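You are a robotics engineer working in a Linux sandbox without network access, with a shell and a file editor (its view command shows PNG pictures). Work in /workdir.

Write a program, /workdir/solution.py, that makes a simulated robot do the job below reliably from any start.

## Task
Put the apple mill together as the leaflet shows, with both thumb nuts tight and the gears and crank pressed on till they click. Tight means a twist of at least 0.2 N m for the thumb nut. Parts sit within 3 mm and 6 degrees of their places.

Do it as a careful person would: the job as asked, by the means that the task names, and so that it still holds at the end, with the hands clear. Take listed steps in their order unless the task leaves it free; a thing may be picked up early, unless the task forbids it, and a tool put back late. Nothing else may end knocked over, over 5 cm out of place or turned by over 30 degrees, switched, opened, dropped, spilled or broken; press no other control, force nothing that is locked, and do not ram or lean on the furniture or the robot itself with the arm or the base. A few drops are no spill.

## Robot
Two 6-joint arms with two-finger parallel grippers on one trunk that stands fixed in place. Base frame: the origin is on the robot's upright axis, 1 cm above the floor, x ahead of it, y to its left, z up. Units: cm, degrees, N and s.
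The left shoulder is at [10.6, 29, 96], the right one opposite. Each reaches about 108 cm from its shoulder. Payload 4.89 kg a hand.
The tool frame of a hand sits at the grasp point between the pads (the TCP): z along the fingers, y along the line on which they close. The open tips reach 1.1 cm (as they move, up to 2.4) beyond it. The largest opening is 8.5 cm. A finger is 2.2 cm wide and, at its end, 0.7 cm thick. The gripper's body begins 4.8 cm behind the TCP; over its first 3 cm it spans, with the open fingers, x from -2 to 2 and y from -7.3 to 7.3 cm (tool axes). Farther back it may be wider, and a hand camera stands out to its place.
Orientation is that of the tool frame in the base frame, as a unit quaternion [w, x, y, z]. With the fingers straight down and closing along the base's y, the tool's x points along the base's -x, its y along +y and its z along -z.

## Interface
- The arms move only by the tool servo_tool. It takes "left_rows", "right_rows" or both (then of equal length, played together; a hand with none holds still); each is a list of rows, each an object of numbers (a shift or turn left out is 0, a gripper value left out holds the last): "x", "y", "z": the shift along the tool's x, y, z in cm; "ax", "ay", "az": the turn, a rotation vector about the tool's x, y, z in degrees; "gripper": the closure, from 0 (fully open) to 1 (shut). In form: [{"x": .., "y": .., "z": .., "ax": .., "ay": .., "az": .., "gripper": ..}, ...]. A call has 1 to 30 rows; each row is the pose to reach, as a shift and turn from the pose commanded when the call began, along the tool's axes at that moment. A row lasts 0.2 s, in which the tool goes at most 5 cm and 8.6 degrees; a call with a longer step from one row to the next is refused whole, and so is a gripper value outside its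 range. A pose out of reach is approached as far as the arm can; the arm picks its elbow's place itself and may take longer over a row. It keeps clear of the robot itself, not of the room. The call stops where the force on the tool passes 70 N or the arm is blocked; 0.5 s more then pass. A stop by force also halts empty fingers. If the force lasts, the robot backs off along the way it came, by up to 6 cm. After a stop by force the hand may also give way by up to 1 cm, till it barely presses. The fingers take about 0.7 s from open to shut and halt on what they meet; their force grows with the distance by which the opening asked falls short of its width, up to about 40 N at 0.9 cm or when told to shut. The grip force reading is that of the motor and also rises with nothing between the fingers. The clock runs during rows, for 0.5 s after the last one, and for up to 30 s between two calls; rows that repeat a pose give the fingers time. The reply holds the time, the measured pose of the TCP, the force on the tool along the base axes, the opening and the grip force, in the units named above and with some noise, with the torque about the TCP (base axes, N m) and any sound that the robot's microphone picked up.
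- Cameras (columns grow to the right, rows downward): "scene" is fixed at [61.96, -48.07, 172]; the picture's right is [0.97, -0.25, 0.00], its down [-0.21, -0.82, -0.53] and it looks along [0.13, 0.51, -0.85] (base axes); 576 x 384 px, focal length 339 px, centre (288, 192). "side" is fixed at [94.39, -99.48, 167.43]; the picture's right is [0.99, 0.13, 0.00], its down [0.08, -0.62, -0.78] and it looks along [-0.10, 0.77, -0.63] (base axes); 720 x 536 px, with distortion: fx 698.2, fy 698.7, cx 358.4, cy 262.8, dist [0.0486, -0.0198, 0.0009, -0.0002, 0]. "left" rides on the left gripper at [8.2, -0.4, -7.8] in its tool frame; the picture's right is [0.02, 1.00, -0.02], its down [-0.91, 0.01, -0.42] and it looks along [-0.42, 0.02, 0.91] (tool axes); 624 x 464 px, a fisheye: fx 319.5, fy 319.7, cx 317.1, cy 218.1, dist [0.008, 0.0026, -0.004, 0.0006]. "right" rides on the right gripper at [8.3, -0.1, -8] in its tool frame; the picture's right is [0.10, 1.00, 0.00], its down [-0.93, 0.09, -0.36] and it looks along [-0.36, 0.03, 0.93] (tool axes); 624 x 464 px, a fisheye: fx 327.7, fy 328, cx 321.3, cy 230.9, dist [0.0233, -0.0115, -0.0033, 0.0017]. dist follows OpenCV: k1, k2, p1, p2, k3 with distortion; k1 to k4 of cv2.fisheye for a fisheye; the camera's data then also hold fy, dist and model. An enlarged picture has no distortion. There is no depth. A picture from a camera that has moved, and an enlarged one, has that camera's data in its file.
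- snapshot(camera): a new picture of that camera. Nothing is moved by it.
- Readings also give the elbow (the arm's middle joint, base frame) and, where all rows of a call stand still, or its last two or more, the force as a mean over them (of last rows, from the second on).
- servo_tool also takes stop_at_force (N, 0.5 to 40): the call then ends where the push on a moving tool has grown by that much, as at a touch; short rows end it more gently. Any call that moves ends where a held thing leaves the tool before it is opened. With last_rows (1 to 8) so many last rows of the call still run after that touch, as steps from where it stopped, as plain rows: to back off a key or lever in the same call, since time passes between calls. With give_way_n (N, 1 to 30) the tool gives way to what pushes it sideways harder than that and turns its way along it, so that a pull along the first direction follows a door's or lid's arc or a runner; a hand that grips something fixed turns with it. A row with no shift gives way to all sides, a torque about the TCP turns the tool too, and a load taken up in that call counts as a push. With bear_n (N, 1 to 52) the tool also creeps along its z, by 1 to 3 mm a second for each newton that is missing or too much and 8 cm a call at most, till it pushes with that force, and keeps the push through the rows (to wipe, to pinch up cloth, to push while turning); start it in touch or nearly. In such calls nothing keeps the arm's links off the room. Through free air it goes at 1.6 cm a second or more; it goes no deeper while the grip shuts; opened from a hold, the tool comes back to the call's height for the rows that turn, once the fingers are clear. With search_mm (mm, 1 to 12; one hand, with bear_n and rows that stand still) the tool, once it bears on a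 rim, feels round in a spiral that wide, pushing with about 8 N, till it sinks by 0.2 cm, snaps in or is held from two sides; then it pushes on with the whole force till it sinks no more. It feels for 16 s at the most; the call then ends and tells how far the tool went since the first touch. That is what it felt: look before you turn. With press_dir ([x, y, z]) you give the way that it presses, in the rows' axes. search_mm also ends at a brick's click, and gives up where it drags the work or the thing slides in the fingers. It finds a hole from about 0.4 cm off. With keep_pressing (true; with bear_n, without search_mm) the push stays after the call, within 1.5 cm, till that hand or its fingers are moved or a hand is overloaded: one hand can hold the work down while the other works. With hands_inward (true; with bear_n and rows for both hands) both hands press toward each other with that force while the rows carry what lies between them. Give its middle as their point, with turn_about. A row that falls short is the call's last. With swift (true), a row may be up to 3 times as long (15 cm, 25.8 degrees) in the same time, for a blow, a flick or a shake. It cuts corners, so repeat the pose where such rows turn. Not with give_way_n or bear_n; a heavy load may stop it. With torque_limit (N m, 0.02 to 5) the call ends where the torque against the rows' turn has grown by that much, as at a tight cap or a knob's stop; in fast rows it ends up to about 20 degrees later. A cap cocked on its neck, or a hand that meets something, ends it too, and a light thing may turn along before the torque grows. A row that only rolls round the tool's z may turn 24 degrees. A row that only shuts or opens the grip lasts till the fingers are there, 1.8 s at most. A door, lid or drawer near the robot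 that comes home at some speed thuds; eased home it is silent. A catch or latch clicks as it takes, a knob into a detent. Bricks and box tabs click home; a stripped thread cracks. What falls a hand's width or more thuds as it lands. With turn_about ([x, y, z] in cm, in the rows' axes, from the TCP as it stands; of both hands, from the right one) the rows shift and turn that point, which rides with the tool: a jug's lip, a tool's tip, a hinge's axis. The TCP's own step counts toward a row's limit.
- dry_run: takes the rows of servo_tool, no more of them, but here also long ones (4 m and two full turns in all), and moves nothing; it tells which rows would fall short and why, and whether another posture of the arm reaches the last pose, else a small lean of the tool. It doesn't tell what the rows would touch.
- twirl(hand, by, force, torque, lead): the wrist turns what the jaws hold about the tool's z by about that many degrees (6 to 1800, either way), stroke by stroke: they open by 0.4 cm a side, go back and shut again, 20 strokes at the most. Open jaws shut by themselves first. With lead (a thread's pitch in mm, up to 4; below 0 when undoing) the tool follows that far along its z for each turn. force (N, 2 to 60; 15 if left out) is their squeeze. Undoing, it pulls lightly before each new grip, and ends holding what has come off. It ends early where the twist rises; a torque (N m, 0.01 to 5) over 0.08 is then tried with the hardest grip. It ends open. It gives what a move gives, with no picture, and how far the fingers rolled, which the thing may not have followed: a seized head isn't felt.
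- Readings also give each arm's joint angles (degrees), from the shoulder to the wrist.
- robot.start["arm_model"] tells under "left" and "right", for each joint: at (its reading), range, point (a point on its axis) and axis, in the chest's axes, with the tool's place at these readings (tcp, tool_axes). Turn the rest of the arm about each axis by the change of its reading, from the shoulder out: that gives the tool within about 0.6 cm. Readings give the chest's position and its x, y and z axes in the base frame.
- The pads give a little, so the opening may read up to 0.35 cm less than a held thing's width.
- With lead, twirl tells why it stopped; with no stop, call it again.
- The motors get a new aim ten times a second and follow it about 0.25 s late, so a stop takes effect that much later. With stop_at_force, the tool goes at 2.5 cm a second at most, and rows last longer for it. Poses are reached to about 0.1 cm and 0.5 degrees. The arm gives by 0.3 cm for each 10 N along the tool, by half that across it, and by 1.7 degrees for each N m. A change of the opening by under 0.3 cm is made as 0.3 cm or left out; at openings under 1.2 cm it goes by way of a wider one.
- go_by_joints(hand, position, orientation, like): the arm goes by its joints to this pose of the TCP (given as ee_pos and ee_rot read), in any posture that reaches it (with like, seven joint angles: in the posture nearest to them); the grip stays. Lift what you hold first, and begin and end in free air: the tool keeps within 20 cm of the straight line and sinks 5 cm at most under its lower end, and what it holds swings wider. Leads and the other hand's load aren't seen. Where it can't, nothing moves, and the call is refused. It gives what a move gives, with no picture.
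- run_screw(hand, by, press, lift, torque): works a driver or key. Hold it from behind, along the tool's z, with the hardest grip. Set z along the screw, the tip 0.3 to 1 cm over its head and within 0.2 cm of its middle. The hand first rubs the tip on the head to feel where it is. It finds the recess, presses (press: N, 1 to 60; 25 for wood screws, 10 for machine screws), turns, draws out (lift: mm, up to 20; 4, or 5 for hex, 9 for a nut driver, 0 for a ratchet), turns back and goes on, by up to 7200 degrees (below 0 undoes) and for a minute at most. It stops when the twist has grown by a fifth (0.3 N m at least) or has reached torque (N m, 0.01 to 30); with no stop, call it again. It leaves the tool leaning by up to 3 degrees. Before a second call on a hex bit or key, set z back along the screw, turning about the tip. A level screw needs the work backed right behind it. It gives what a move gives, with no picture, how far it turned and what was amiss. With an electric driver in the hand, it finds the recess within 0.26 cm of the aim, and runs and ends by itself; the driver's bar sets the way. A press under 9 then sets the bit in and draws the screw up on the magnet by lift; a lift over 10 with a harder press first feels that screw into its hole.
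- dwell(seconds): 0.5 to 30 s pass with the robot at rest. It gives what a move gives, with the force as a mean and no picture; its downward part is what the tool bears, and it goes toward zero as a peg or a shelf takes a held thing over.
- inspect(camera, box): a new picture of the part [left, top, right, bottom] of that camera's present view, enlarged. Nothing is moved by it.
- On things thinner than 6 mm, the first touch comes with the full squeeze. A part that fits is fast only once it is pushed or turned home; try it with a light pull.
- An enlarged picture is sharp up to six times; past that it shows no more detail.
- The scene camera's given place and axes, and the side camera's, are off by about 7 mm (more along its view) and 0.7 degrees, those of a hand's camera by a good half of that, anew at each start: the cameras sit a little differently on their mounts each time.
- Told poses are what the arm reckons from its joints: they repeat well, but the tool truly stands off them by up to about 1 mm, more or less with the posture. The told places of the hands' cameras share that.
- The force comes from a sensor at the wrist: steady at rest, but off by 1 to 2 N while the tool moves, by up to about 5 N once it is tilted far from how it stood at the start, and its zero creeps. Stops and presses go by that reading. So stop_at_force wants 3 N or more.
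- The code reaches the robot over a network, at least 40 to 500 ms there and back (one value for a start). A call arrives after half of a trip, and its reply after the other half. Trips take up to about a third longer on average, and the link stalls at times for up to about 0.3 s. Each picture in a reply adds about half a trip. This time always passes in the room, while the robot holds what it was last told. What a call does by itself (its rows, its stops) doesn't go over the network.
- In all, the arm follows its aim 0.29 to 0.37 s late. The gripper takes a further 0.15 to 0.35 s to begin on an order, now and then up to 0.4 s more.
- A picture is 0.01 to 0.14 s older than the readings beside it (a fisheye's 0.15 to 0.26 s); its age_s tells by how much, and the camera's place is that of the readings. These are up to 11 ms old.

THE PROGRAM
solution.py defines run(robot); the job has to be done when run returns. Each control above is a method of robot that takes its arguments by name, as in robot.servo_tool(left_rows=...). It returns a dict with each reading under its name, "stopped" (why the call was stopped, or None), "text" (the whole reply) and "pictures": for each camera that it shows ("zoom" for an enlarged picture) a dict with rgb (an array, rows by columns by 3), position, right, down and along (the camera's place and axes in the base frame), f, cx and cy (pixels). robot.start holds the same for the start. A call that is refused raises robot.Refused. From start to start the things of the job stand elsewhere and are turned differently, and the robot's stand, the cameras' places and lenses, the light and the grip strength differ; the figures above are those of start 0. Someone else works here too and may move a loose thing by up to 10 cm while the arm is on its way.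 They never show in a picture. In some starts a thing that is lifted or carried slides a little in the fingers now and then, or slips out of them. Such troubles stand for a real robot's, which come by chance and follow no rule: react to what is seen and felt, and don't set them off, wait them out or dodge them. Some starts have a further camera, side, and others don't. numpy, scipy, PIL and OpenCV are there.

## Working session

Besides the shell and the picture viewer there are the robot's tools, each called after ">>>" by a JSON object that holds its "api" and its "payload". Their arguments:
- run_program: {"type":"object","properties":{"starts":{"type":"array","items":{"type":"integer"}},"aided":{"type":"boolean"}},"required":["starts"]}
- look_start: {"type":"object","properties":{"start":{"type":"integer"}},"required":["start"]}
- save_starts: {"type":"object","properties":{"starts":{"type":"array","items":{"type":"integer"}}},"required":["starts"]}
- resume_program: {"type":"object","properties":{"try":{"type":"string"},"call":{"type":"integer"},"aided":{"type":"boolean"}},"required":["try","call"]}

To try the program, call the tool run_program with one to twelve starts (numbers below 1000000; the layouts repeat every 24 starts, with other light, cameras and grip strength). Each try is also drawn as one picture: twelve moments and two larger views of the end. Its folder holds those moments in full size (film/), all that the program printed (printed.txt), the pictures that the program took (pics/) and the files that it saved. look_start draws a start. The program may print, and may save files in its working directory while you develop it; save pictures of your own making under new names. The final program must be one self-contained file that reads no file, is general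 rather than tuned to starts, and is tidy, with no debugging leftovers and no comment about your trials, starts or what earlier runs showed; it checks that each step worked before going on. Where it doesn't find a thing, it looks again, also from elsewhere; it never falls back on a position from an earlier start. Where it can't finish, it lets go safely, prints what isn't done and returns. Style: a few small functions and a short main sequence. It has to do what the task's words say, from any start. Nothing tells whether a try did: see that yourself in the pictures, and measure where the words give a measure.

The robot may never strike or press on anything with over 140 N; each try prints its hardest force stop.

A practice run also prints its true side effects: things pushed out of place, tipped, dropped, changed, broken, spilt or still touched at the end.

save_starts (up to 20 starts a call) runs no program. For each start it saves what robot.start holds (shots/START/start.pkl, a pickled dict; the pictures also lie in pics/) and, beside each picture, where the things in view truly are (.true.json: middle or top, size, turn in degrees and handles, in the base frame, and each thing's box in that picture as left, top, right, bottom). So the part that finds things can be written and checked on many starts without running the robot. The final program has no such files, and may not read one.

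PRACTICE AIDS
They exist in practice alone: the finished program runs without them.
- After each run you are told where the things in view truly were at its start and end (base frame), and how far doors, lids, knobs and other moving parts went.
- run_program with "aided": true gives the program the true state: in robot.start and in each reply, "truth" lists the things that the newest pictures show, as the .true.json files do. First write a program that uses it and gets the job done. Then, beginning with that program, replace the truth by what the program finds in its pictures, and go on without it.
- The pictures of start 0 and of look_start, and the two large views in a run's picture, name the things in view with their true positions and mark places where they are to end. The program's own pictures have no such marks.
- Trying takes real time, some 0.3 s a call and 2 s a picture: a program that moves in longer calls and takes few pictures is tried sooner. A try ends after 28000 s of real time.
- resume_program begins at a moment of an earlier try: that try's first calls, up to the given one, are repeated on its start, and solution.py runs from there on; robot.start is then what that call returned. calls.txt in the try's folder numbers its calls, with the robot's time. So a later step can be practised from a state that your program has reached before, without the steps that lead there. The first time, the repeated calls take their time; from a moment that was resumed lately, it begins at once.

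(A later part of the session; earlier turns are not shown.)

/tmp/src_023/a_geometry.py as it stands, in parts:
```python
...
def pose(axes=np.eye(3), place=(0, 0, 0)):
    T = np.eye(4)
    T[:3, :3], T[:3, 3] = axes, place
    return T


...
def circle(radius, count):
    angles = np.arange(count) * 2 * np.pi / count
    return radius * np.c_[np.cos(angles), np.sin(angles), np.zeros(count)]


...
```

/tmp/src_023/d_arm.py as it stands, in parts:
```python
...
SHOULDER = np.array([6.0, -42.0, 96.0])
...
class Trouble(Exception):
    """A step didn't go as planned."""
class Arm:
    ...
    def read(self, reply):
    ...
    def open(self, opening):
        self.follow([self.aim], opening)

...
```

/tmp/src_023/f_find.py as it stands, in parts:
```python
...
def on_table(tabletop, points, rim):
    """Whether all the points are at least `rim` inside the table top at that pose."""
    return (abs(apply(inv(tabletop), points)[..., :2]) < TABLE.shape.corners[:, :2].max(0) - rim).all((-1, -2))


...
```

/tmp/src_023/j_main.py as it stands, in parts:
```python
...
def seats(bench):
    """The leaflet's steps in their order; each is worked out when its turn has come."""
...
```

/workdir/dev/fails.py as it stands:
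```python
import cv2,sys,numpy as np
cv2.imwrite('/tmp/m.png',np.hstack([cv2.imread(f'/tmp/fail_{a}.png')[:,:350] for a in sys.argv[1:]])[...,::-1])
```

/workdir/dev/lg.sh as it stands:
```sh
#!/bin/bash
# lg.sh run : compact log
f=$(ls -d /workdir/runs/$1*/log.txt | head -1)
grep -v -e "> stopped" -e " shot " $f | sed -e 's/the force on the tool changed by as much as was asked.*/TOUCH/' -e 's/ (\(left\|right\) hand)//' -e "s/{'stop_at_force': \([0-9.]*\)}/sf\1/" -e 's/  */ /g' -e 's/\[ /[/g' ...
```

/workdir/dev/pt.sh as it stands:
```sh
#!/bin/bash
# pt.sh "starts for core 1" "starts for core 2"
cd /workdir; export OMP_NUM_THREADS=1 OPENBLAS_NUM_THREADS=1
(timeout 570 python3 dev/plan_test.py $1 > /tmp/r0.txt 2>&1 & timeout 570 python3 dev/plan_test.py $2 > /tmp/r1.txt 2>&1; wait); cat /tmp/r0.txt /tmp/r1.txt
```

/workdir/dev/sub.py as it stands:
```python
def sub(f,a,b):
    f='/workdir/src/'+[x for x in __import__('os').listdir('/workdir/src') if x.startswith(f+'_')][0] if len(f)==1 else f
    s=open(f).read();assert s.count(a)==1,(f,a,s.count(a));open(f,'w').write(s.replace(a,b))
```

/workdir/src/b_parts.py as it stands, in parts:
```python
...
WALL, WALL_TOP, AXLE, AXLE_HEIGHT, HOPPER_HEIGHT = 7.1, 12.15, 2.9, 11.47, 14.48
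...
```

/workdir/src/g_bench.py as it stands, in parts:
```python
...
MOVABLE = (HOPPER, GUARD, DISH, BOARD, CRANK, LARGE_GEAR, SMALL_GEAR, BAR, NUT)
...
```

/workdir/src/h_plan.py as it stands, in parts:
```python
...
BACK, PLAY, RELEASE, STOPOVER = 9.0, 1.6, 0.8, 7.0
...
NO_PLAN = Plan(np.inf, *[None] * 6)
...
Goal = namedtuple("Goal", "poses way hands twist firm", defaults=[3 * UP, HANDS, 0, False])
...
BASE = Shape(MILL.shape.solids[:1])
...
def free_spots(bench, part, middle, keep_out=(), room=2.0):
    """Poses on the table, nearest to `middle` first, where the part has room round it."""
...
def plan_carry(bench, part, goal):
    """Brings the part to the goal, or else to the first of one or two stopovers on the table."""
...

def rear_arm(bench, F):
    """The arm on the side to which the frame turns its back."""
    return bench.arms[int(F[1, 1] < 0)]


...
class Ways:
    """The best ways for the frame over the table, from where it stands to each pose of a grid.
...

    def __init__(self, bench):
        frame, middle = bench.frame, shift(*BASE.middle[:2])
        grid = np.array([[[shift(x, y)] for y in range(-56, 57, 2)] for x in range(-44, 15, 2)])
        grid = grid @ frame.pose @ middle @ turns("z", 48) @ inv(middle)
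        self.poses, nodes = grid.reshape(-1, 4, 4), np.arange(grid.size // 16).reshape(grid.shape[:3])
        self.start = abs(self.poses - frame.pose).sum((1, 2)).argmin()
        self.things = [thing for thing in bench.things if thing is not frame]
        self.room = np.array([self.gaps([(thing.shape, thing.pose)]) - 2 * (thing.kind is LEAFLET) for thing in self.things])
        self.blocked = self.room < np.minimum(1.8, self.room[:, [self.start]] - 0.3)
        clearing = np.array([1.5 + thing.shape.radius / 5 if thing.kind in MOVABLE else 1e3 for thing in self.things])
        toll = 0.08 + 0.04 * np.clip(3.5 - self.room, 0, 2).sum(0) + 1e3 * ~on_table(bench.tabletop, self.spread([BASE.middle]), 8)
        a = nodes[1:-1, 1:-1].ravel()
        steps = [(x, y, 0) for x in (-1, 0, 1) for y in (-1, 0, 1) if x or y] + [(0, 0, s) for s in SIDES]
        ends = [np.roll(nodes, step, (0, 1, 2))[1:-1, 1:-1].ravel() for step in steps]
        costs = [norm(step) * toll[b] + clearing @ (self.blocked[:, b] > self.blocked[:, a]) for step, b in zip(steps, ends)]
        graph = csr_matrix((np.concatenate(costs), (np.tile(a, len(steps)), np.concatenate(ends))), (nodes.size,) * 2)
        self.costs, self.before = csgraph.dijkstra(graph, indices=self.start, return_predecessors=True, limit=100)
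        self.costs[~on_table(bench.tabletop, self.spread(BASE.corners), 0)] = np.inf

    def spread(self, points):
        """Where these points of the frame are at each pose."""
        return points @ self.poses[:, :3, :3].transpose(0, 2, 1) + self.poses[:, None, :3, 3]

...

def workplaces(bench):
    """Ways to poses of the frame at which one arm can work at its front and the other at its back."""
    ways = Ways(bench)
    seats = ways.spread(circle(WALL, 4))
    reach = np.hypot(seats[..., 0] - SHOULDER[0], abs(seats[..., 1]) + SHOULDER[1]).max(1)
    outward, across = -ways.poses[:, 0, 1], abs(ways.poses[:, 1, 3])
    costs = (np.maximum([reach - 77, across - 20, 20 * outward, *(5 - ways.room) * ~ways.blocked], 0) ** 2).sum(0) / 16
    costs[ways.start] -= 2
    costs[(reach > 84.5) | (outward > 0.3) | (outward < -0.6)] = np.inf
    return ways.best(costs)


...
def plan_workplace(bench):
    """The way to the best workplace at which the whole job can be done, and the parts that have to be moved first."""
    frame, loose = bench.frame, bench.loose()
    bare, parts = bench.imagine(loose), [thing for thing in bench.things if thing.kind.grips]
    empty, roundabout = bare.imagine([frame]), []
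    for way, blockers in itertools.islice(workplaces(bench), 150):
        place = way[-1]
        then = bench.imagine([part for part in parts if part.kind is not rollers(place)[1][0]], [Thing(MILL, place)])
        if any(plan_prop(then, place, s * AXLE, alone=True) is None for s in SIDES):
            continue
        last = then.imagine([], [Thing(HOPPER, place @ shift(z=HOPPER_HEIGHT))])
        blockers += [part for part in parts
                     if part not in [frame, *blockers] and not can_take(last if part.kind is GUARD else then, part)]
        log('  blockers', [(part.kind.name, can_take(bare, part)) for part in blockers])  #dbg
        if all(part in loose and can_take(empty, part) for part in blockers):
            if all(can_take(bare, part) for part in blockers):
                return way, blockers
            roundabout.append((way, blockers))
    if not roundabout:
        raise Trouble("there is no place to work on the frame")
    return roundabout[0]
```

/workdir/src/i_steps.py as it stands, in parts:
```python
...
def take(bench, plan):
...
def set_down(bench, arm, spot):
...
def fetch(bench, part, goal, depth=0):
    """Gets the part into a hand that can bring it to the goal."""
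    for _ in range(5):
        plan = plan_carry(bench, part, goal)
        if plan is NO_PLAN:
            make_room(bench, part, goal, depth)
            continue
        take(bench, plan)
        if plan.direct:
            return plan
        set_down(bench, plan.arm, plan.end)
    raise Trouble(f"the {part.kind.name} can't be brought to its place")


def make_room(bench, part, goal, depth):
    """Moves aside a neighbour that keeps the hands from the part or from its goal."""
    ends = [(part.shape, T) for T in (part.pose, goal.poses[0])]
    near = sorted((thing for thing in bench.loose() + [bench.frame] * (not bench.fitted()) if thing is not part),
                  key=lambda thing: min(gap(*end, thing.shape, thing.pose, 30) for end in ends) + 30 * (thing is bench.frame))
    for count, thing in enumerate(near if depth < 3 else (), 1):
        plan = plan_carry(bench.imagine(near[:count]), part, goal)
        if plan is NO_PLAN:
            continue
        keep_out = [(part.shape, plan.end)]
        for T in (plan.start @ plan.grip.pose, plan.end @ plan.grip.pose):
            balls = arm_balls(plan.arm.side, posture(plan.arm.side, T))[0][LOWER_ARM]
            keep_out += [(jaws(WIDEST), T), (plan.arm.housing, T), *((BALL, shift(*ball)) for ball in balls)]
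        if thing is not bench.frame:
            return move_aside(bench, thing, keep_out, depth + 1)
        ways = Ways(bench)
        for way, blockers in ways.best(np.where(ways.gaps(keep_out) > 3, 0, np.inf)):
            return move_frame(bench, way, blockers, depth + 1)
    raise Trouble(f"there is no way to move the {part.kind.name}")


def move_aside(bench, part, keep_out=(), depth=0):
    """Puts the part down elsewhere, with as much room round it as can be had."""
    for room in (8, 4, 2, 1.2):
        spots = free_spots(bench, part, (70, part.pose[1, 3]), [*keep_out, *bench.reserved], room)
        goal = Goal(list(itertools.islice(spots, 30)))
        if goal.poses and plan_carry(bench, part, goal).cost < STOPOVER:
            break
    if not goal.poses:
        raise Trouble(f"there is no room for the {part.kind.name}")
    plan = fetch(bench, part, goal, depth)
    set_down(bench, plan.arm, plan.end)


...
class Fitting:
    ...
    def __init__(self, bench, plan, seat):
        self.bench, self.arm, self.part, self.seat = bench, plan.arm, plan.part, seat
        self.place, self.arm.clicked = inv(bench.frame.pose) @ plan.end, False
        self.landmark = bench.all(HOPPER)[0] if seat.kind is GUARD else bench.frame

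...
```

View /tmp/m.png

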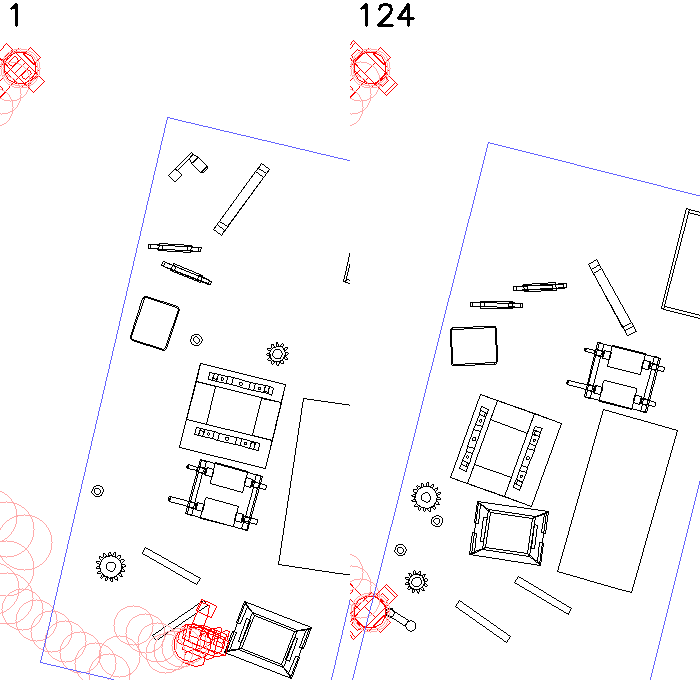

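```bash
cd /workdir && cat > /tmp/e.py <<'E'
exec(open('dev/sub.py').read())
sub('h','itertools.islice(workplaces(bench), 150)','workplaces(bench)')
sub('h','''    def __init__(self, bench):
        frame, middle''','''    def __init__(self, bench, stays=None):
        frame, middle''')
sub('h','''        clearing = np.array([1.5 + thing.shape.radius / 5 if thing.kind in MOVABLE else 1e3 for thing in self.things])
        toll = 0.08 + 0.04 * np.clip(3.5 - self.room, 0, 2).sum(0) + 1e3 * ~on_table(bench.tabletop, self.spread([BASE.middle]), 8)
''','''        seats = self.spread(circle(WALL, 4))
        self.reach = np.hypot(seats[..., 0] - SHOULDER[0], abs(seats[..., 1]) + SHOULDER[1]).max(1)
        barred = (self.reach > max(92, self.reach[self.start] + 2)) | ~on_table(bench.tabletop, self.spread([BASE.middle]), 8)
        toll = 0.08 + 0.04 * np.clip(3.5 - self.room, 0, 2).sum(0) + 1e3 * barred
        clearing = np.array([1.5 + t.shape.radius / 5 if t.kind in MOVABLE and t is not stays else 1e3 for t in self.things])
''')
sub('h','''    seats = ways.spread(circle(WALL, 4))
    reach = np.hypot(seats[..., 0] - SHOULDER[0], abs(seats[..., 1]) + SHOULDER[1]).max(1)
    outward, across = -ways''','''    reach, outward, across = ways.reach, -ways''')
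sub('i','ways = Ways(bench)','ways = Ways(bench, stays=part)')
sub('i','''    for room in (8, 4, 2, 1.2):
        spots = free_spots(bench, part, (70, part.pose[1, 3]), [*keep_out, *bench.reserved], room)
        goal = Goal(list(itertools.islice(spots, 30)))
        if goal.poses and plan_carry(bench, part, goal).cost < STOPOVER:
            break
    if not goal.poses:
        raise Trouble(f"there is no room for the {part.kind.name}")
    plan = fetch(bench, part, goal, depth)
    set_down(bench, plan.arm, plan.end)
''','''    for _ in range(5):
        plan = plan_aside(bench, part, [*keep_out, *bench.reserved])
        if plan is NO_PLAN:
            make_room(bench, part, Goal([part.pose]), depth)
            continue
        take(bench, plan)
        set_down(bench, plan.arm, plan.end)
        if plan.direct:
            return
    raise Trouble(f"there is no room for the {part.kind.name}")
''')
sub('i','''    """Puts the part down elsewhere, with as much room round it as can be had."""
''','')
sub('h','''def rear_arm(''','''def plan_aside(bench, part, keep_out):
    """Brings the part elsewhere on the table, with as much room round it as can be had."""
    plan = NO_PLAN
    for room in (8, 4, 2, 1.2):
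        spots = list(itertools.islice(free_spots(bench, part, (70, part.pose[1, 3]), keep_out, room), 30))
        if spots and plan.cost >= STOPOVER:
            plan = min(plan, plan_carry(bench, part, Goal(spots)), key=first)
    return plan


def rear_arm(''')
sub('h','''        if spots and plan.cost >= STOPOVER:
            plan = min(plan, plan_carry(bench, part, Goal(spots)), key=first)
''','''        plan = min(plan, plan_carry(bench, part, Goal(spots)) if spots else NO_PLAN, key=first)
        if plan.cost < STOPOVER:
            break
''')
E
python3 /tmp/e.py && dev/pt.sh "1 101 102 103 104 105 106 107 108 109 110 111 112 113" "124 114 115 116 117 118 119 120 121 122 123 125 126"
```

```text
1 [ 94. -18.] -14 -> [82. 26.] -14 guaL1 hopR3 disR0 boaR2 boaL0 nutR0 fraR2 disR7> disL0 rolR3 rolR4 boaL1 boaR8> boaL1 barR6 barR9> barL2 nutR8> nutL1 nutR8> nutL1 geaR6 geaR6 craR17> craR6 hopR3 guaL1 ok 31 s
101 [80. -7.] -21 -> [ 76. -21.] -14 hopR1 fraR0 disR0 rolL1 rolL5 boaL2 boaR5 barR3 barR2 nutR1 nutR1 geaR5 geaR6 craR17> craR6 hopR1 guaL2 ok 10 s
102 [ 96. -21.] -91 -> [ 77. -14.] -16 disL0 geaR0 fraR0 disL0 rolR0 rolR3 boaL1 boaR1 barR2 barR2 nutR1 nutR1 craR0 geaR5 geaR6 craR7 hopL1 guaL1 ok 11 s
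103 [84. 17.] -162 -> [73. 17.] -169 nutL0 fraL0 disL0 rolL1 rolR6 boaL1 boaL1 barR3 barR3 nutL1 nutL1 geaR12> geaL5 geaL6 craR19> craL6 hopL1 guaL0 ok 12 s
104 [89. 10.] 100 -> [ 77. -13.] 175 hopR1 craL0 fraL2 disL0 rolL0 rolL3 boaR3 boaL1 barR2 barR17> barR2 nutR1 nutR1 geaL5 geaL6 craL17> craL6 hopR1 guaL1 ok 22 s
105 [78.  8.] -72 -> [71.  4.] -162 fraL0 disL0 rolL0 rolL3 boaL1 boaL1 barR18> barL2 barR3 nutR1 nutR1 hopR1 geaR12> geaL5 geaL6 craR17> craL6 hopR1 guaL0 ok 22 s
106 [73. 23.] -73 -> [64. 20.] -148 nutL0 fraL0 disL0 rolL0 rolR3 boaL1 boaL1 barL2 barR3 nutL1 nutR1 geaL5 geaL6 craL13> craL6 hopL1 guaL0 ok 9 s
107 [77.  6.] -90 -> [70.  7.] 0 nutL0 fraL0 disL0 rolL0 rolL3 boaL2 boaL1 barR2 barR16> barR2 nutR1 nutL1 hopR1 geaR5 geaR6 craR6 hopR1 guaL0 ok 15 s
108 [77. 14.] 7 -> [77. 14.] 7 disL1 rolL0 rolL3 boaL1 boaL1 barR3 barR18> barL2 nutL1 nutL1 hopR1 geaR5 geaR6 craR9 hopR1 guaL0 ok 15 s
109 [ 90. -15.] -93 -> [ 73. -18.] -160 geaL0 fraR0 disR0 rolR0 rolR3 boaR1 boaL2 barR2 barR2 nutR1 nutR1 geaL5 geaR13> geaL6 craR13> craL6 hopL1 guaL2 ok 10 s
110 [ 85. -10.] -151 -> [ 75. -14.] 179 geaL0 fraR0 disL0 rolR0 rolR3 boaR1 boaL1 barR2 barR2 nutL10> nutR1 nutR1 hopR1 geaR12> geaL5 geaL6 craL24> craL17> craL6 hopR1 guaL1 ok 19 s
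111 [93.  4.] 172 -> [77. 13.] -1 disL1 geaL0 nutL0 fraL8 fraL0 disL8> disR0 rolR0 rolR4 boaL1 boaL1 barR2 barR4 nutL1 nutL1 geaR5 geaL13> geaR6 craR17> craR6 hopL1 guaL0 ok 14 s
112 [90. 14.] 96 -> [78. 15.] 178 disL0 geaL0 fraL1 disL0 rolL4 boaL0 boaL0 rolL20> rolL3 boaL1 boaL2 hopL1 barR16> barL2 barR3 nutL1 nutR2 geaL6 geaL6 craL13> craL6 hopL1 guaL1 ok 42 s
113 [86. 14.] 86 -> [73. 13.] 4 craL0 nutL0 fraL1 disL2 rolL0 rolL4 boaL1 boaL1 barR3 barR5 nutR1 nutL1 hopR1 geaR5 geaR6 craL17> craR6 hopR1 guaL0 ok 12 s
124 [ 73. -27.] 70 -> [72.  8.] -5 disL0 boaR0 boaL1 fraR0 disL0 rolR7 rolR9 boaL2 boaR1 barR2 barR3 nutR1 nutR9> nutL2 geaR5 geaR6 craR6 hopR1 guaL3 ok 81 s
114 [90. 12.] -89 -> [72. 13.] -29 disL0 geaL0 fraL0 disL0 rolR0 rolL3 boaL1 boaL1 barR2 barL3 nutR1 nutL1 hopL2 geaL12> geaR5 geaL13> geaR6 craR17> craR6 hopR1 guaL0 ok 18 s
115 [81. -7.] -83 -> [72. -4.] -23 geaL0 fraL0 disL0 rolR0 rolR3 boaL1 boaR1 barR2 barR2 nutR1 nutR1 geaR5 geaL13> geaR6 craR17> craR6 hopL1 guaL0 ok 14 s
116 [ 95. -33.] 167 -> [ 73. -29.] 167 craL4 fraR0 disR0 rolR3 rolR3 boaR1 boaR2 barR2 barR2 nutL9> nutR1 nutR9> nutR1 hopR1 geaR12> geaL5 geaR13> geaL6 craL17> craL6 hopR1 guaL4 ok 17 s
117 [71.  5.] 3 -> [71.  5.] 3 disL0 rolL0 rolL3 boaL2 boaL1 barR2 barR5 nutL1 nutL1 hopR1 geaR5 geaR6 craR27> craR8 hopR1 guaL0 ok 11 s
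118 [77.  4.] 12 -> [67.  4.] 4 geaL0 fraL0 disL0 rolR0 rolR3 boaL1 boaL1 barR3 barR2 nutR1 nutR9> nutL1 geaR5 geaL13> geaR6 craL13> craR6 hopL1 guaL0 ok 14 s
119 [ 75. -11.] 106 -> [ 70. -10.] -179 nutL0 fraR0 disL0 rolL0 rolL3 boaL1 boaL1 barR4 barR2 nutL1 nutR1 hopR1 geaR12> geaL5 geaR13> geaL6 craR17> craL6 hopR1 guaL0 ok 16 s
120 [75. 16.] -72 -> [73. 19.] -35 disL0 nutL0 fraL0 disL0 rolL0 rolL3 boaL1 boaL1 barR2 barL18> barL2 nutL1 nutL1 geaR5 geaR6 craR23> craR6 hopR1 guaL0 ok 16 s
121 [87. -6.] -1 -> [71. -6.] -1 geaL0 nutR0 fraR0 disL0 rolR0 rolR3 boaL1 boaL1 barR2 barR2 nutR1 nutR1 geaR5 geaL13> geaR6 craR19> craR6 hopL1 guaL0 ok 14 s
122 [84.  9.] -165 -> [70.  7.] -180 geaL0 fraL0 disL7> disL0 rolR0 rolR3 boaL1 boaL1 barR2 barR2 nutL1 nutR1 hopL1 geaL6 geaL6 craL19> craL8 FAIL there is no free way for the left arm 13 s
123 [ 75. -12.] -4 -> [ 75. -12.] -4 disL0 rolR0 rolR4 boaL1 boaR1 barR2 barR3 nutR1 nutR1 craR0 geaR5 geaR6 craR6 hopL1 guaL0 ok 9 s
125 [80.  6.] -96 -> [71.  5.] -36 nutL0 fraL0 disL0 rolL0 rolL4 boaL1 boaL1 barR2 barR3 nutR1 nutL1 geaR5 geaR6 craR17> craR6 hopR1 guaL0 ok 11 s
126 [98. 15.] -156 -> [80. 17.] -156 disL0 fraL0 disL0 rolR3 rolR6 boaL1 boaL1 barR4 barR19> barL2 nutL1 nutR8> nutL1 craL1 geaR12> geaL5 geaR13> geaL6 craL6 hopL1 guaL0 ok 21 s
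```

```bash
cd /workdir && dev/lg.sh 023_start0 190 | awk '/plan hopper/{n++} n>=2' | head -90
```

```text
 1320 plan hopper right .6 direct [72.15 7.72 87.55] tool z [-.12 .25 -.96] [-.07 .27 -.96]
 1325 #410 l 22 at [40.08 68.07 113.02] err [-.11 -.01 -.02 .15 -.06 -.18] F [-.1 . -.3] w 3.45 
 1327 #411 r 16 at [81.68 -44.06 89.78] err [-.01 -.03 .13 -.13 -.05 -.28] F [-1.3 -.5 -.2] w 2.2 
 1329 fit hopper .76 532 [-.01 -.01 .01 -.01 .03 -.06]
 1330 #413 r 3 at [81.29 -43.03 85.98] err [-.09 -.05 .09 -.1 -.11 -.34] F [-1.1 -1. .2] w 2.2 
 1332 #414 r 11 sf6 at [80.67 -41.78 81.23] err [-.04 -.03 .04 -.09 -.18 .13] F [-1. -.9 .1] w 2.2 
 1333 #415 r 1 at [80.67 -41.78 81.23] err [-.04 -.03 .04 -.1 -.2 .24] F [-1.1 -.6 .1] w .55 
 1336 #416 r 7 sf16 at [80.67 -41.76 84.25] err [-.05 -.01 .02 .02 -.16 .09] F [-1.2 -1. -1.8] w .55 
 1341 #417 r 20 at [73.75 1.46 101.03] err [-.01 -.06 -.14 .17 . -.28] F [-1.3 -1.3 -.8] w .55 
 1343 fit hopper .72 394 [.06 -.03 -.04 .11 .13 .25]
 1343 fit hopper .72 394 [.06 -.04 -.04 .07 .14 .25]
 1343 fit frame .69 180 [-.02 -.02 .01 .24 -.03 .22]
 1345 #419 r 7 sf6 at [73.84 1.66 98.47] err [-.07 -.04 -.03 -.07 -.09 -.08] F [-1.1 -1.1 -1.3] w .55 
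 1347 fit hopper .73 394 [.05 -.04 -.04 .09 .19 .25]
 1347 fit hopper .74 393 [.05 -.05 -.04 .05 .19 .25]
 1347 fit frame .76 201 [-.02 .05 0 .11 -.03 -.07]
 1347 hover off [-.08 .02 .04 -.23 .21 .11]
 1347 checkpoint 420 hover hopper
 1352 #421 r 16 sf6 at [73.83 1.68 96.44] err [-.04 .27 -.94 -.65 -.06 -.04] F [-1.6 -.6 1.3] w .55 stopped in row 14: TOUCH
 1352 distance .75
 1362 #422 r 3 {'bear_n': 8, 'search_mm': 3, 'press_dir': [.0045279889960818205, -.28978120174716443, .9570822077698556]} at [73.93 1.37 95.58] err F [-1.3 -1.7 .2] w .55 stopped in row 3: i
 1362 > the right tool went since the first touch: [.09, -.22, -.77]
 1364 fit hopper .72 393 [.07 -.06 .01 -.17 .02 .38]
 1364 fit hopper .73 392 [.08 -.07 . -.2 .01 .39]
 1364 fit frame .76 235 [-.01 0 . .07 -.01 -.03]
 1364 distance .55
 1373 #424 r 30 sf10 at [73.92 1.46 100.06] err [-.02 .04 .03 .21 .12 .14] F [-1. -1.1 -1.9] w .55 
 1375 #425 r 2 sf10 at [73.91 1.46 100.23] err [-.01 .05 .02 .21 .12 .14] F [-.9 -1. -1.9] w .55 
 1377 #426 r 6 at [73.79 1.75 100.97] err [-.02 0 0 .22 -.05 -.17] F [-.9 -.6 -2.] w .55 
 1378 fit hopper .72 394 [.07 -.04 -.03 .09 .04 .29]
 1378 fit hopper .72 394 [.07 -.04 -.03 .05 .03 .28]
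 1378 fit frame .7 202 [.03 -.02 -.01 .02 -.01 .07]
 1381 #428 r 7 sf6 at [73.78 1.74 98.42] err [-.02 -.03 .03 .2 -.07 -.11] F [-1. -1. -1.1] w .55 
 1382 fit hopper .72 394 [.07 -.04 -.03 .05 .06 .27]
 1382 fit hopper .72 394 [.07 -.05 -.04 .02 .05 .27]
 1382 fit frame .68 200 [-.01 .03 .03 .03 -.02 -.14]
 1382 hover off [.01 .02 -.08 .15 .09 .25]
 1382 checkpoint 429 hover hopper
 1387 #430 r 16 sf6 at [73.81 1.77 96.52] err [-.06 .33 -.98 -.44 .1 -.25] F [-1.3 -1. .2] w .55 stopped in row 13: TOUCH
 1399 #431 r 3 {'bear_n': 8, 'search_mm': 3, 'press_dir': [.002864611497448111, -.28632034077351126, .9581296657865832]} at [73.86 1.29 95.44] err F [-.7 -1. .7] w .55 stopped in row 3: it s
 1399 > the right tool went since the first touch: [.09, -.47, -1.02]
 1401 fit hopper .72 392 [.04 -.07 .03 -.27 .23 .25]
 1401 fit hopper .72 390 [.04 -.08 .03 -.31 .25 .24]
 1401 fit frame .77 248 [0 0 . .02 . .12]
 1401 distance .47
 1409 #433 r 30 sf10 at [73.86 1.32 99.82] err [-.01 -.03 .04 .24 . .13] F [-1. -.9 -1.8] w .55 
 1410 #434 r 3 sf10 at [73.87 1.33 100.11] err [-.02 -.03 .05 .24 . .13] F [-1.4 -.9 -2.] w .55 
 1412 #435 r 6 at [73.83 1.75 100.93] err [-.06 -.05 .05 -.14 .33 -.08] F [-1.4 -1.3 -1.6] w .55 
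 1414 fit hopper .71 394 [.04 -.03 -.02 .08 .27 .22]
 1414 fit hopper .71 394 [.03 -.04 -.02 .04 .29 .21]
 1414 fit frame .72 200 [. .01 -.03 -.01 -.01 -.09]
 1416 #437 r 7 sf6 at [73.82 1.74 98.46] err [-.05 0 .01 .15 -.13 .22] F [-1.3 -1.1 -1.] w .55 
 1418 fit hopper .75 394 [.03 -.04 -.02 .06 .31 .22]
 1418 fit hopper .75 394 [.03 -.04 -.02 .03 .33 .21]
 1418 fit frame .69 206 [.01 -.02 .01 .02 -.02 .05]
 1418 hover off [-.1 .06 -.03 .15 .18 -.25]
 1420 #439 r 2 sf6 at [73.82 1.74 98.46] err [-.05 -.04 .01 .13 -.16 .27] F [-1.4 -1. -1.] w .55 
 1422 fit hopper .74 394 [.03 -.04 -.02 .07 .31 .22]
 1422 fit hopper .74 394 [.03 -.04 -.02 .03 .34 .21]
 1422 fit frame .7 203 [. . .01 .01 -.01 .02]
 1422 hover off [-.1 .06 -.04 .14 .18 -.27]
 1423 #441 r 2 sf6 at [73.82 1.74 98.46] err [-.05 -.05 .02 .12 -.18 .28] F [-1.3 -1.2 -1.] w .55 
 1425 fit hopper .74 394 [.03 -.04 -.02 .07 .31 .22]
 1425 fit hopper .74 394 [.03 -.04 -.02 .04 .34 .21]
 1425 fit frame .7 203 [. 0 .01 .01 0 0]
 1425 hover off [-.1 .06 -.05 .13 .18 -.27]
 1425 checkpoint 442 hover hopper
 1430 #443 r 16 sf6 at [73.8 1.78 96.47] err [-.04 .29 -.92 -.62 .14 -.15] F [-1.2 -.8 .6] w .55 stopped in row 14: TOUCH
 1442 #444 r 3 {'bear_n': 8, 'search_mm': 3, 'press_dir': [.001739992477995357, -.28928697491709854, .9572408362421081]} at [74.01 1.46 95.58] err F [-1.2 -1.9 .9] w .55 stopped in row 3: it
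 1442 > the right tool went since the first touch: [.2, -.26, -.85]
 1444 fit hopper .72 393 [.06 -.07 .03 -.25 .05 .26]
 1444 fit hopper .72 392 [.06 -.07 .03 -.28 .05 .27]
 1444 fit frame .78 243 [-.01 -.02 -.01 . .02 .04]
 1444 distance .53
 1454 #446 r 30 sf10 at [74. 1.48 99.94] err [. -.03 .01 .35 -.07 -.01] F [-1.4 -1.1 -2.] w .55 
 1455 #447 r 3 sf10 at [74. 1.48 100.26] err [. -.02 -.02 .35 -.07 -.01] F [-1.2 -1.1 -1.8] w .55 
 1457 #448 r 2 sf10 at [74. 1.48 100.25] err [. -.04 .02 .2 -.07 -.01] F [-1.2 -1.2 -1.8] w .55 
 1457 TROUBLE the hopper doesn't go into its place
 1461 #449 r 14 at [75.7 -18.3 84.15] err [-.06 .04 .03 -.14 .13 -.12] F [-1.4 -1.1 -1.2] w .55 
 1463 fit hopper .76 394 [.05 -.02 . .16 .11 .28]
 1463 fit hopper .76 394 [.06 -.02 . .16 .1 .29]
 1465 #451 r 6 sf6 at [75.59 -18.29 81.73] err [.05 .05 .06 -.14 .13 -.12] F [-1.5 -1.1 -.9] w .55 
 1468 #452 r 15 sf4 at [75.68 -18.31 81.2] err [-.04 .27 -.79 -.13 .01 -.14] F [-1.7 -1.4 1.] w .55 stopped in row 10: TOUCH
 1469 #453 r 1 at [75.67 -18.31 81.2] err [.01 . . 0 0 0] F [-1.4 -1.4 .2] w 1.4 
 1470 #454 r 5 at [75.85 -20.84 89.83] err [.04 -.01 .01 .01 -.11 -.02] F [-1. -1.1 -.7] w 1.4 
 1472 fit hopper .76 531 [.03 -.07 .07 -.05 .05 .43]
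 1475 #456 r 24 at [39.82 -67.88 113.] err [.21 -.04 . .11 -.04 .03] F [-1.5 -.9 .] w 1.4 
 1478 #457 r 18 at [76.02 -27.12 111.] err [-.1 .04 -.06 -.06 -.08 .15] F [-1.2 -1.5 -.2] w 8.53 
 1483 #459 r 12 at [73.92 -69.07 111.07] err [-.05 -.08 -.09 -.02 -.05 .16] F [-1.2 -1. .] w 8.53 
 1487 #461 r 16 at [62.01 -57.02 110.97] err [0 -.03 .02 -.08 -.17 .2] F [-.6 -1.6 -.3] w 8.53 
```

```bash
cd /workdir && for r in 022_start10 023_start0 023_start2 023_start4; do echo $r; dev/lg.sh $r 190 | grep -B3 "hover off" | grep -v "^--" | paste - - - - | awk -F'\t' '{print $1 " |" $3}' | sed 's/ *[0-9]* fit//g' | grep "dish\|hopper\|guard\|board" | awk '{k=$1$2; if (k!=p || $1=="scraper") print; p=k}' | head -12; done; grep -h "torque" runs/023_start0/calls.txt | head -3; head -c 600 runs/023_start0/calls.txt; timeout 200 python3 dev/plan_test.py -v 122 2>&1 | tail -22 | cut -c1-160;  python3 dev/fails.py 122
```

```text
022_start10
 pulp dish .33 177 [.03 -.03 .04 .07 .18 -.06] | frame .7 188 [0 . -.02 .06 .02 -.1]
 scraper board .58 89 [-.01 -.02 .01 .1 .04 .17] | frame .69 574 [-.02 . . .02 -.01 -.03]
 scraper board .61 65 [-.01 . .02 -.12 -.28 .02] | frame .77 470 [. .01 . -.01 .02 0]
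 hopper .6 390 [. -.02 -.01 -.09 -.04 .02] | frame .77 168 [.01 .04 .01 -.1 -.03 -.01]
 hopper .61 391 [.02 -.02 -.01 -.09 -.17 .05] | frame .77 167 [-.01 -.02 .01 -.03 -.02 .05]
 finger guard .82 82 [.01 .03 .01 -.16 . -.1] | hopper .77 370 [.02 -.02 . -.11 -.06 -.01]
023_start0
 pulp dish .54 138 [.01 .04 -.05 -.15 .22 -.06] | frame .76 277 [.03 -.03 -.04 .08 .05 .14]
 scraper board .57 64 [0 -.05 .02 -.04 -.25 -.16] | frame .71 633 [.02 -.01 .02 -.04 -.02 -.03]
 scraper board .59 64 [0 -.05 .02 -.07 -.27 -.13] | frame .72 636 [. 0 . -.01 -.01 .]
 scraper board .58 64 [-.01 -.05 .02 -.05 -.15 -.22] | frame .73 636 [0 -.01 -.02 .02 . -.05]
 scraper board .56 64 [-.01 -.03 .02 -.1 -.16 -.31] | frame .74 592 [-.01 -.03 .01 -.08 .02 .01]
 hopper .73 394 [.05 -.04 -.04 .09 .19 .25] | frame .76 201 [-.02 .05 0 .11 -.03 -.07]
 hopper .72 394 [.07 -.04 -.03 .05 .06 .27] | frame .68 200 [-.01 .03 .03 .03 -.02 -.14]
 hopper .75 394 [.03 -.04 -.02 .06 .31 .22] | frame .69 206 [.01 -.02 .01 .02 -.02 .05]
 hopper .74 394 [.03 -.04 -.02 .07 .31 .22] | frame .7 203 [. . .01 .01 -.01 .02]
 hopper .75 394 [.04 -.04 -.03 .05 .13 .26] | frame .69 204 [.02 .02 .01 0 0 -.02]
 finger guard .87 77 [.01 .02 -.01 -.11 -.04 -.08] | hopper .71 346 [.03 -.04 -.02 -.09 .03 -.01]
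023_start2
 pulp dish .58 152 [-.03 -.01 -.07 0 -.11 .] | frame .73 167 [-.02 -.03 -.05 .02 0 -.15]
 scraper board .59 129 [.03 -.06 -.01 -.01 .17 .08] | frame .7 425 [-.02 0 -.02 .05 -.01 .01]
 scraper board .6 129 [.02 -.06 -.01 -.01 .2 .1] | frame .69 433 [-.01 .01 0 .02 .01 .]
 scraper board .61 129 [.02 -.06 -.01 -.01 .2 .08] | frame .68 430 [. . . .01 0 -.01]
 scraper board .61 66 [-.04 .01 -.01 .03 -.06 -.2] | frame .77 451 [-.01 -.02 -.02 -.03 -.02 -.03]
 scraper board .65 66 [-.04 .01 -.01 .03 -.08 -.25] | frame .77 452 [. . . 0 -.01 0]
 scraper board .66 66 [-.04 .01 -.01 .03 -.07 -.23] | frame .76 452 [0 0 0 0 -.01 .01]
 hopper .72 397 [.03 .03 -.06 .08 -.18 .16] | frame .81 162 [-.01 . -.01 -.11 -.03 .]
 finger guard .84 82 [-.01 .04 -.07 -.18 .11 -.01] | hopper .77 413 [.01 -.01 . -.12 -.07 -.01]
023_start4
 pulp dish .49 198 [. -.01 -.01 .11 -.31 -.09] | frame .57 136 [-.04 .03 -.01 -.02 .1 -.12]
 scraper board .69 99 [.01 .01 .03 -.09 .06 -.14] | frame .76 514 [-.01 .01 -.02 -.07 -.01 -.02]
 scraper board .63 99 [-.01 .02 .02 -.06 .18 -.32] | frame .75 464 [.02 -.01 . -.01 -.02 -.05]
 hopper .63 394 [.01 .02 -.02 -.23 -.03 0] | frame .72 216 [.02 .02 .03 .07 -.02 .01]
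 finger guard .87 67 [. .03 .03 -.12 -.04 -.21] | hopper .72 320 [.02 .01 .01 -.04 -.05 .06]
1 0.2 s snapshot
2 0.7 s snapshot
3 3.5 s servo_tool
4 7.9 s servo_tool
5 9.1 s servo_tool
6 13.7 s servo_tool
7 14.1 s snapshot
8 17.6 s servo_tool
9 18.0 s snapshot
10 22.4 s servo_tool
11 22.7 s snapshot
12 27.7 s servo_tool
13 28.0 s snapshot
14 31.2 s servo_tool
15 31.6 s snapshot
16 35.1 s servo_tool
17 35.5 s snapshot
18 39.7 s servo_tool
19 40.0 s snapshot
20 44.8 s servo_tool
21 49.4 s servo_tool
22 49.7 s snapshot
23 53.3 s servo_tool
24 53.7 s snapshot
25 58.0 s servo_tool
26 58.4 s snapshot
27 63.4 s servo_tool
28 63.7 s snapshot
29 66.7 s servo_tool
30 67.0 s snapshot
31 70.6 s se    plan long roller right 3.3 direct [66.72  7.1  85.57] tool z [ 0. -0. -1.] [ 0.79  0.   -0.61]
        hover off [ 0. -0.  0. -0. -0.  0.]
    plan scraper board left 1.1 direct [76.22  7.11 82.15] tool z [ 0. -0. -1.] [ 0. -0. -1.]
        hover off [ 0.  0.  0.  0.  0. -0.]
    plan scraper board left 1.2 direct [63.02  7.1  82.15] tool z [ 0. -0. -1.] [ 0. -0. -1.]
        hover off [ 0.  0.  0.  0.  0. -0.]
    plan bearing bar right 2.4 direct [69.62 14.2  86.25] tool z [ 0. -0. -1.] [ 0.  0. -1.]
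        hover off [ 0.  0.  0.  0.  0. -0.]
    plan bearing bar right 2.4 direct [69.63  0.   86.25] tool z [ 0. -0. -1.] [ 0.  0. -1.]
        hover off [ 0.  0.  0.  0.  0. -0.]
    plan thumb nut left 0.6 direct [69.62 14.2  87.45] tool z [-0. -0. -1.] [ 0.  0. -1.]
        hover off [ 0. -0.  0.  0.  0.  0.]
    plan thumb nut right 0.6 direct [69.63  0.   87.45] tool z [-0. -0. -1.] [ 0.  0. -1.]
        hover off [0. 0. 0. 0. 0. 0.]
    plan hopper left 0.6 direct [90.  48.  74.1] tool z [ 0.28 -0.05 -0.96] [ 0.28 -0.02 -0.96]
    plan small gear left 5.7 direct [72.52 15.25 85.57] tool z [ 0.28 -0.58 -0.77] [ 0.   -0.77 -0.64]
        hover off [ 0.  0. -0.  0.  0.  0.]
    plan large gear left 6.0 direct [66.72 15.25 85.57] tool z [ 0.67 -0.38 -0.64] [-0.15 -0.64 -0.75]
        hover off [0. 0. 0. 0. 0. 0.]
    plan crank left 19.2 stopover [69.  24.  74.1] tool z [ 0.69  0.16 -0.71] [-0.04 -0.71 -0.71]
    plan crank left 7.6 direct [66.72 18.2  85.57] tool z [ 0.71 -0.04 -0.71] [ 0.   -0.71 -0.71]
122 [84.  9.] -165 -> [70.  7.] -180 geaL0 fraL0 disL7> disL0 rolR0 rolR3 boaL1 boaL1 barR2 barR2 nutL1 nutR1 hopL1 geaL6 geaL6 craL19> craL8 FAIL there is no f
```

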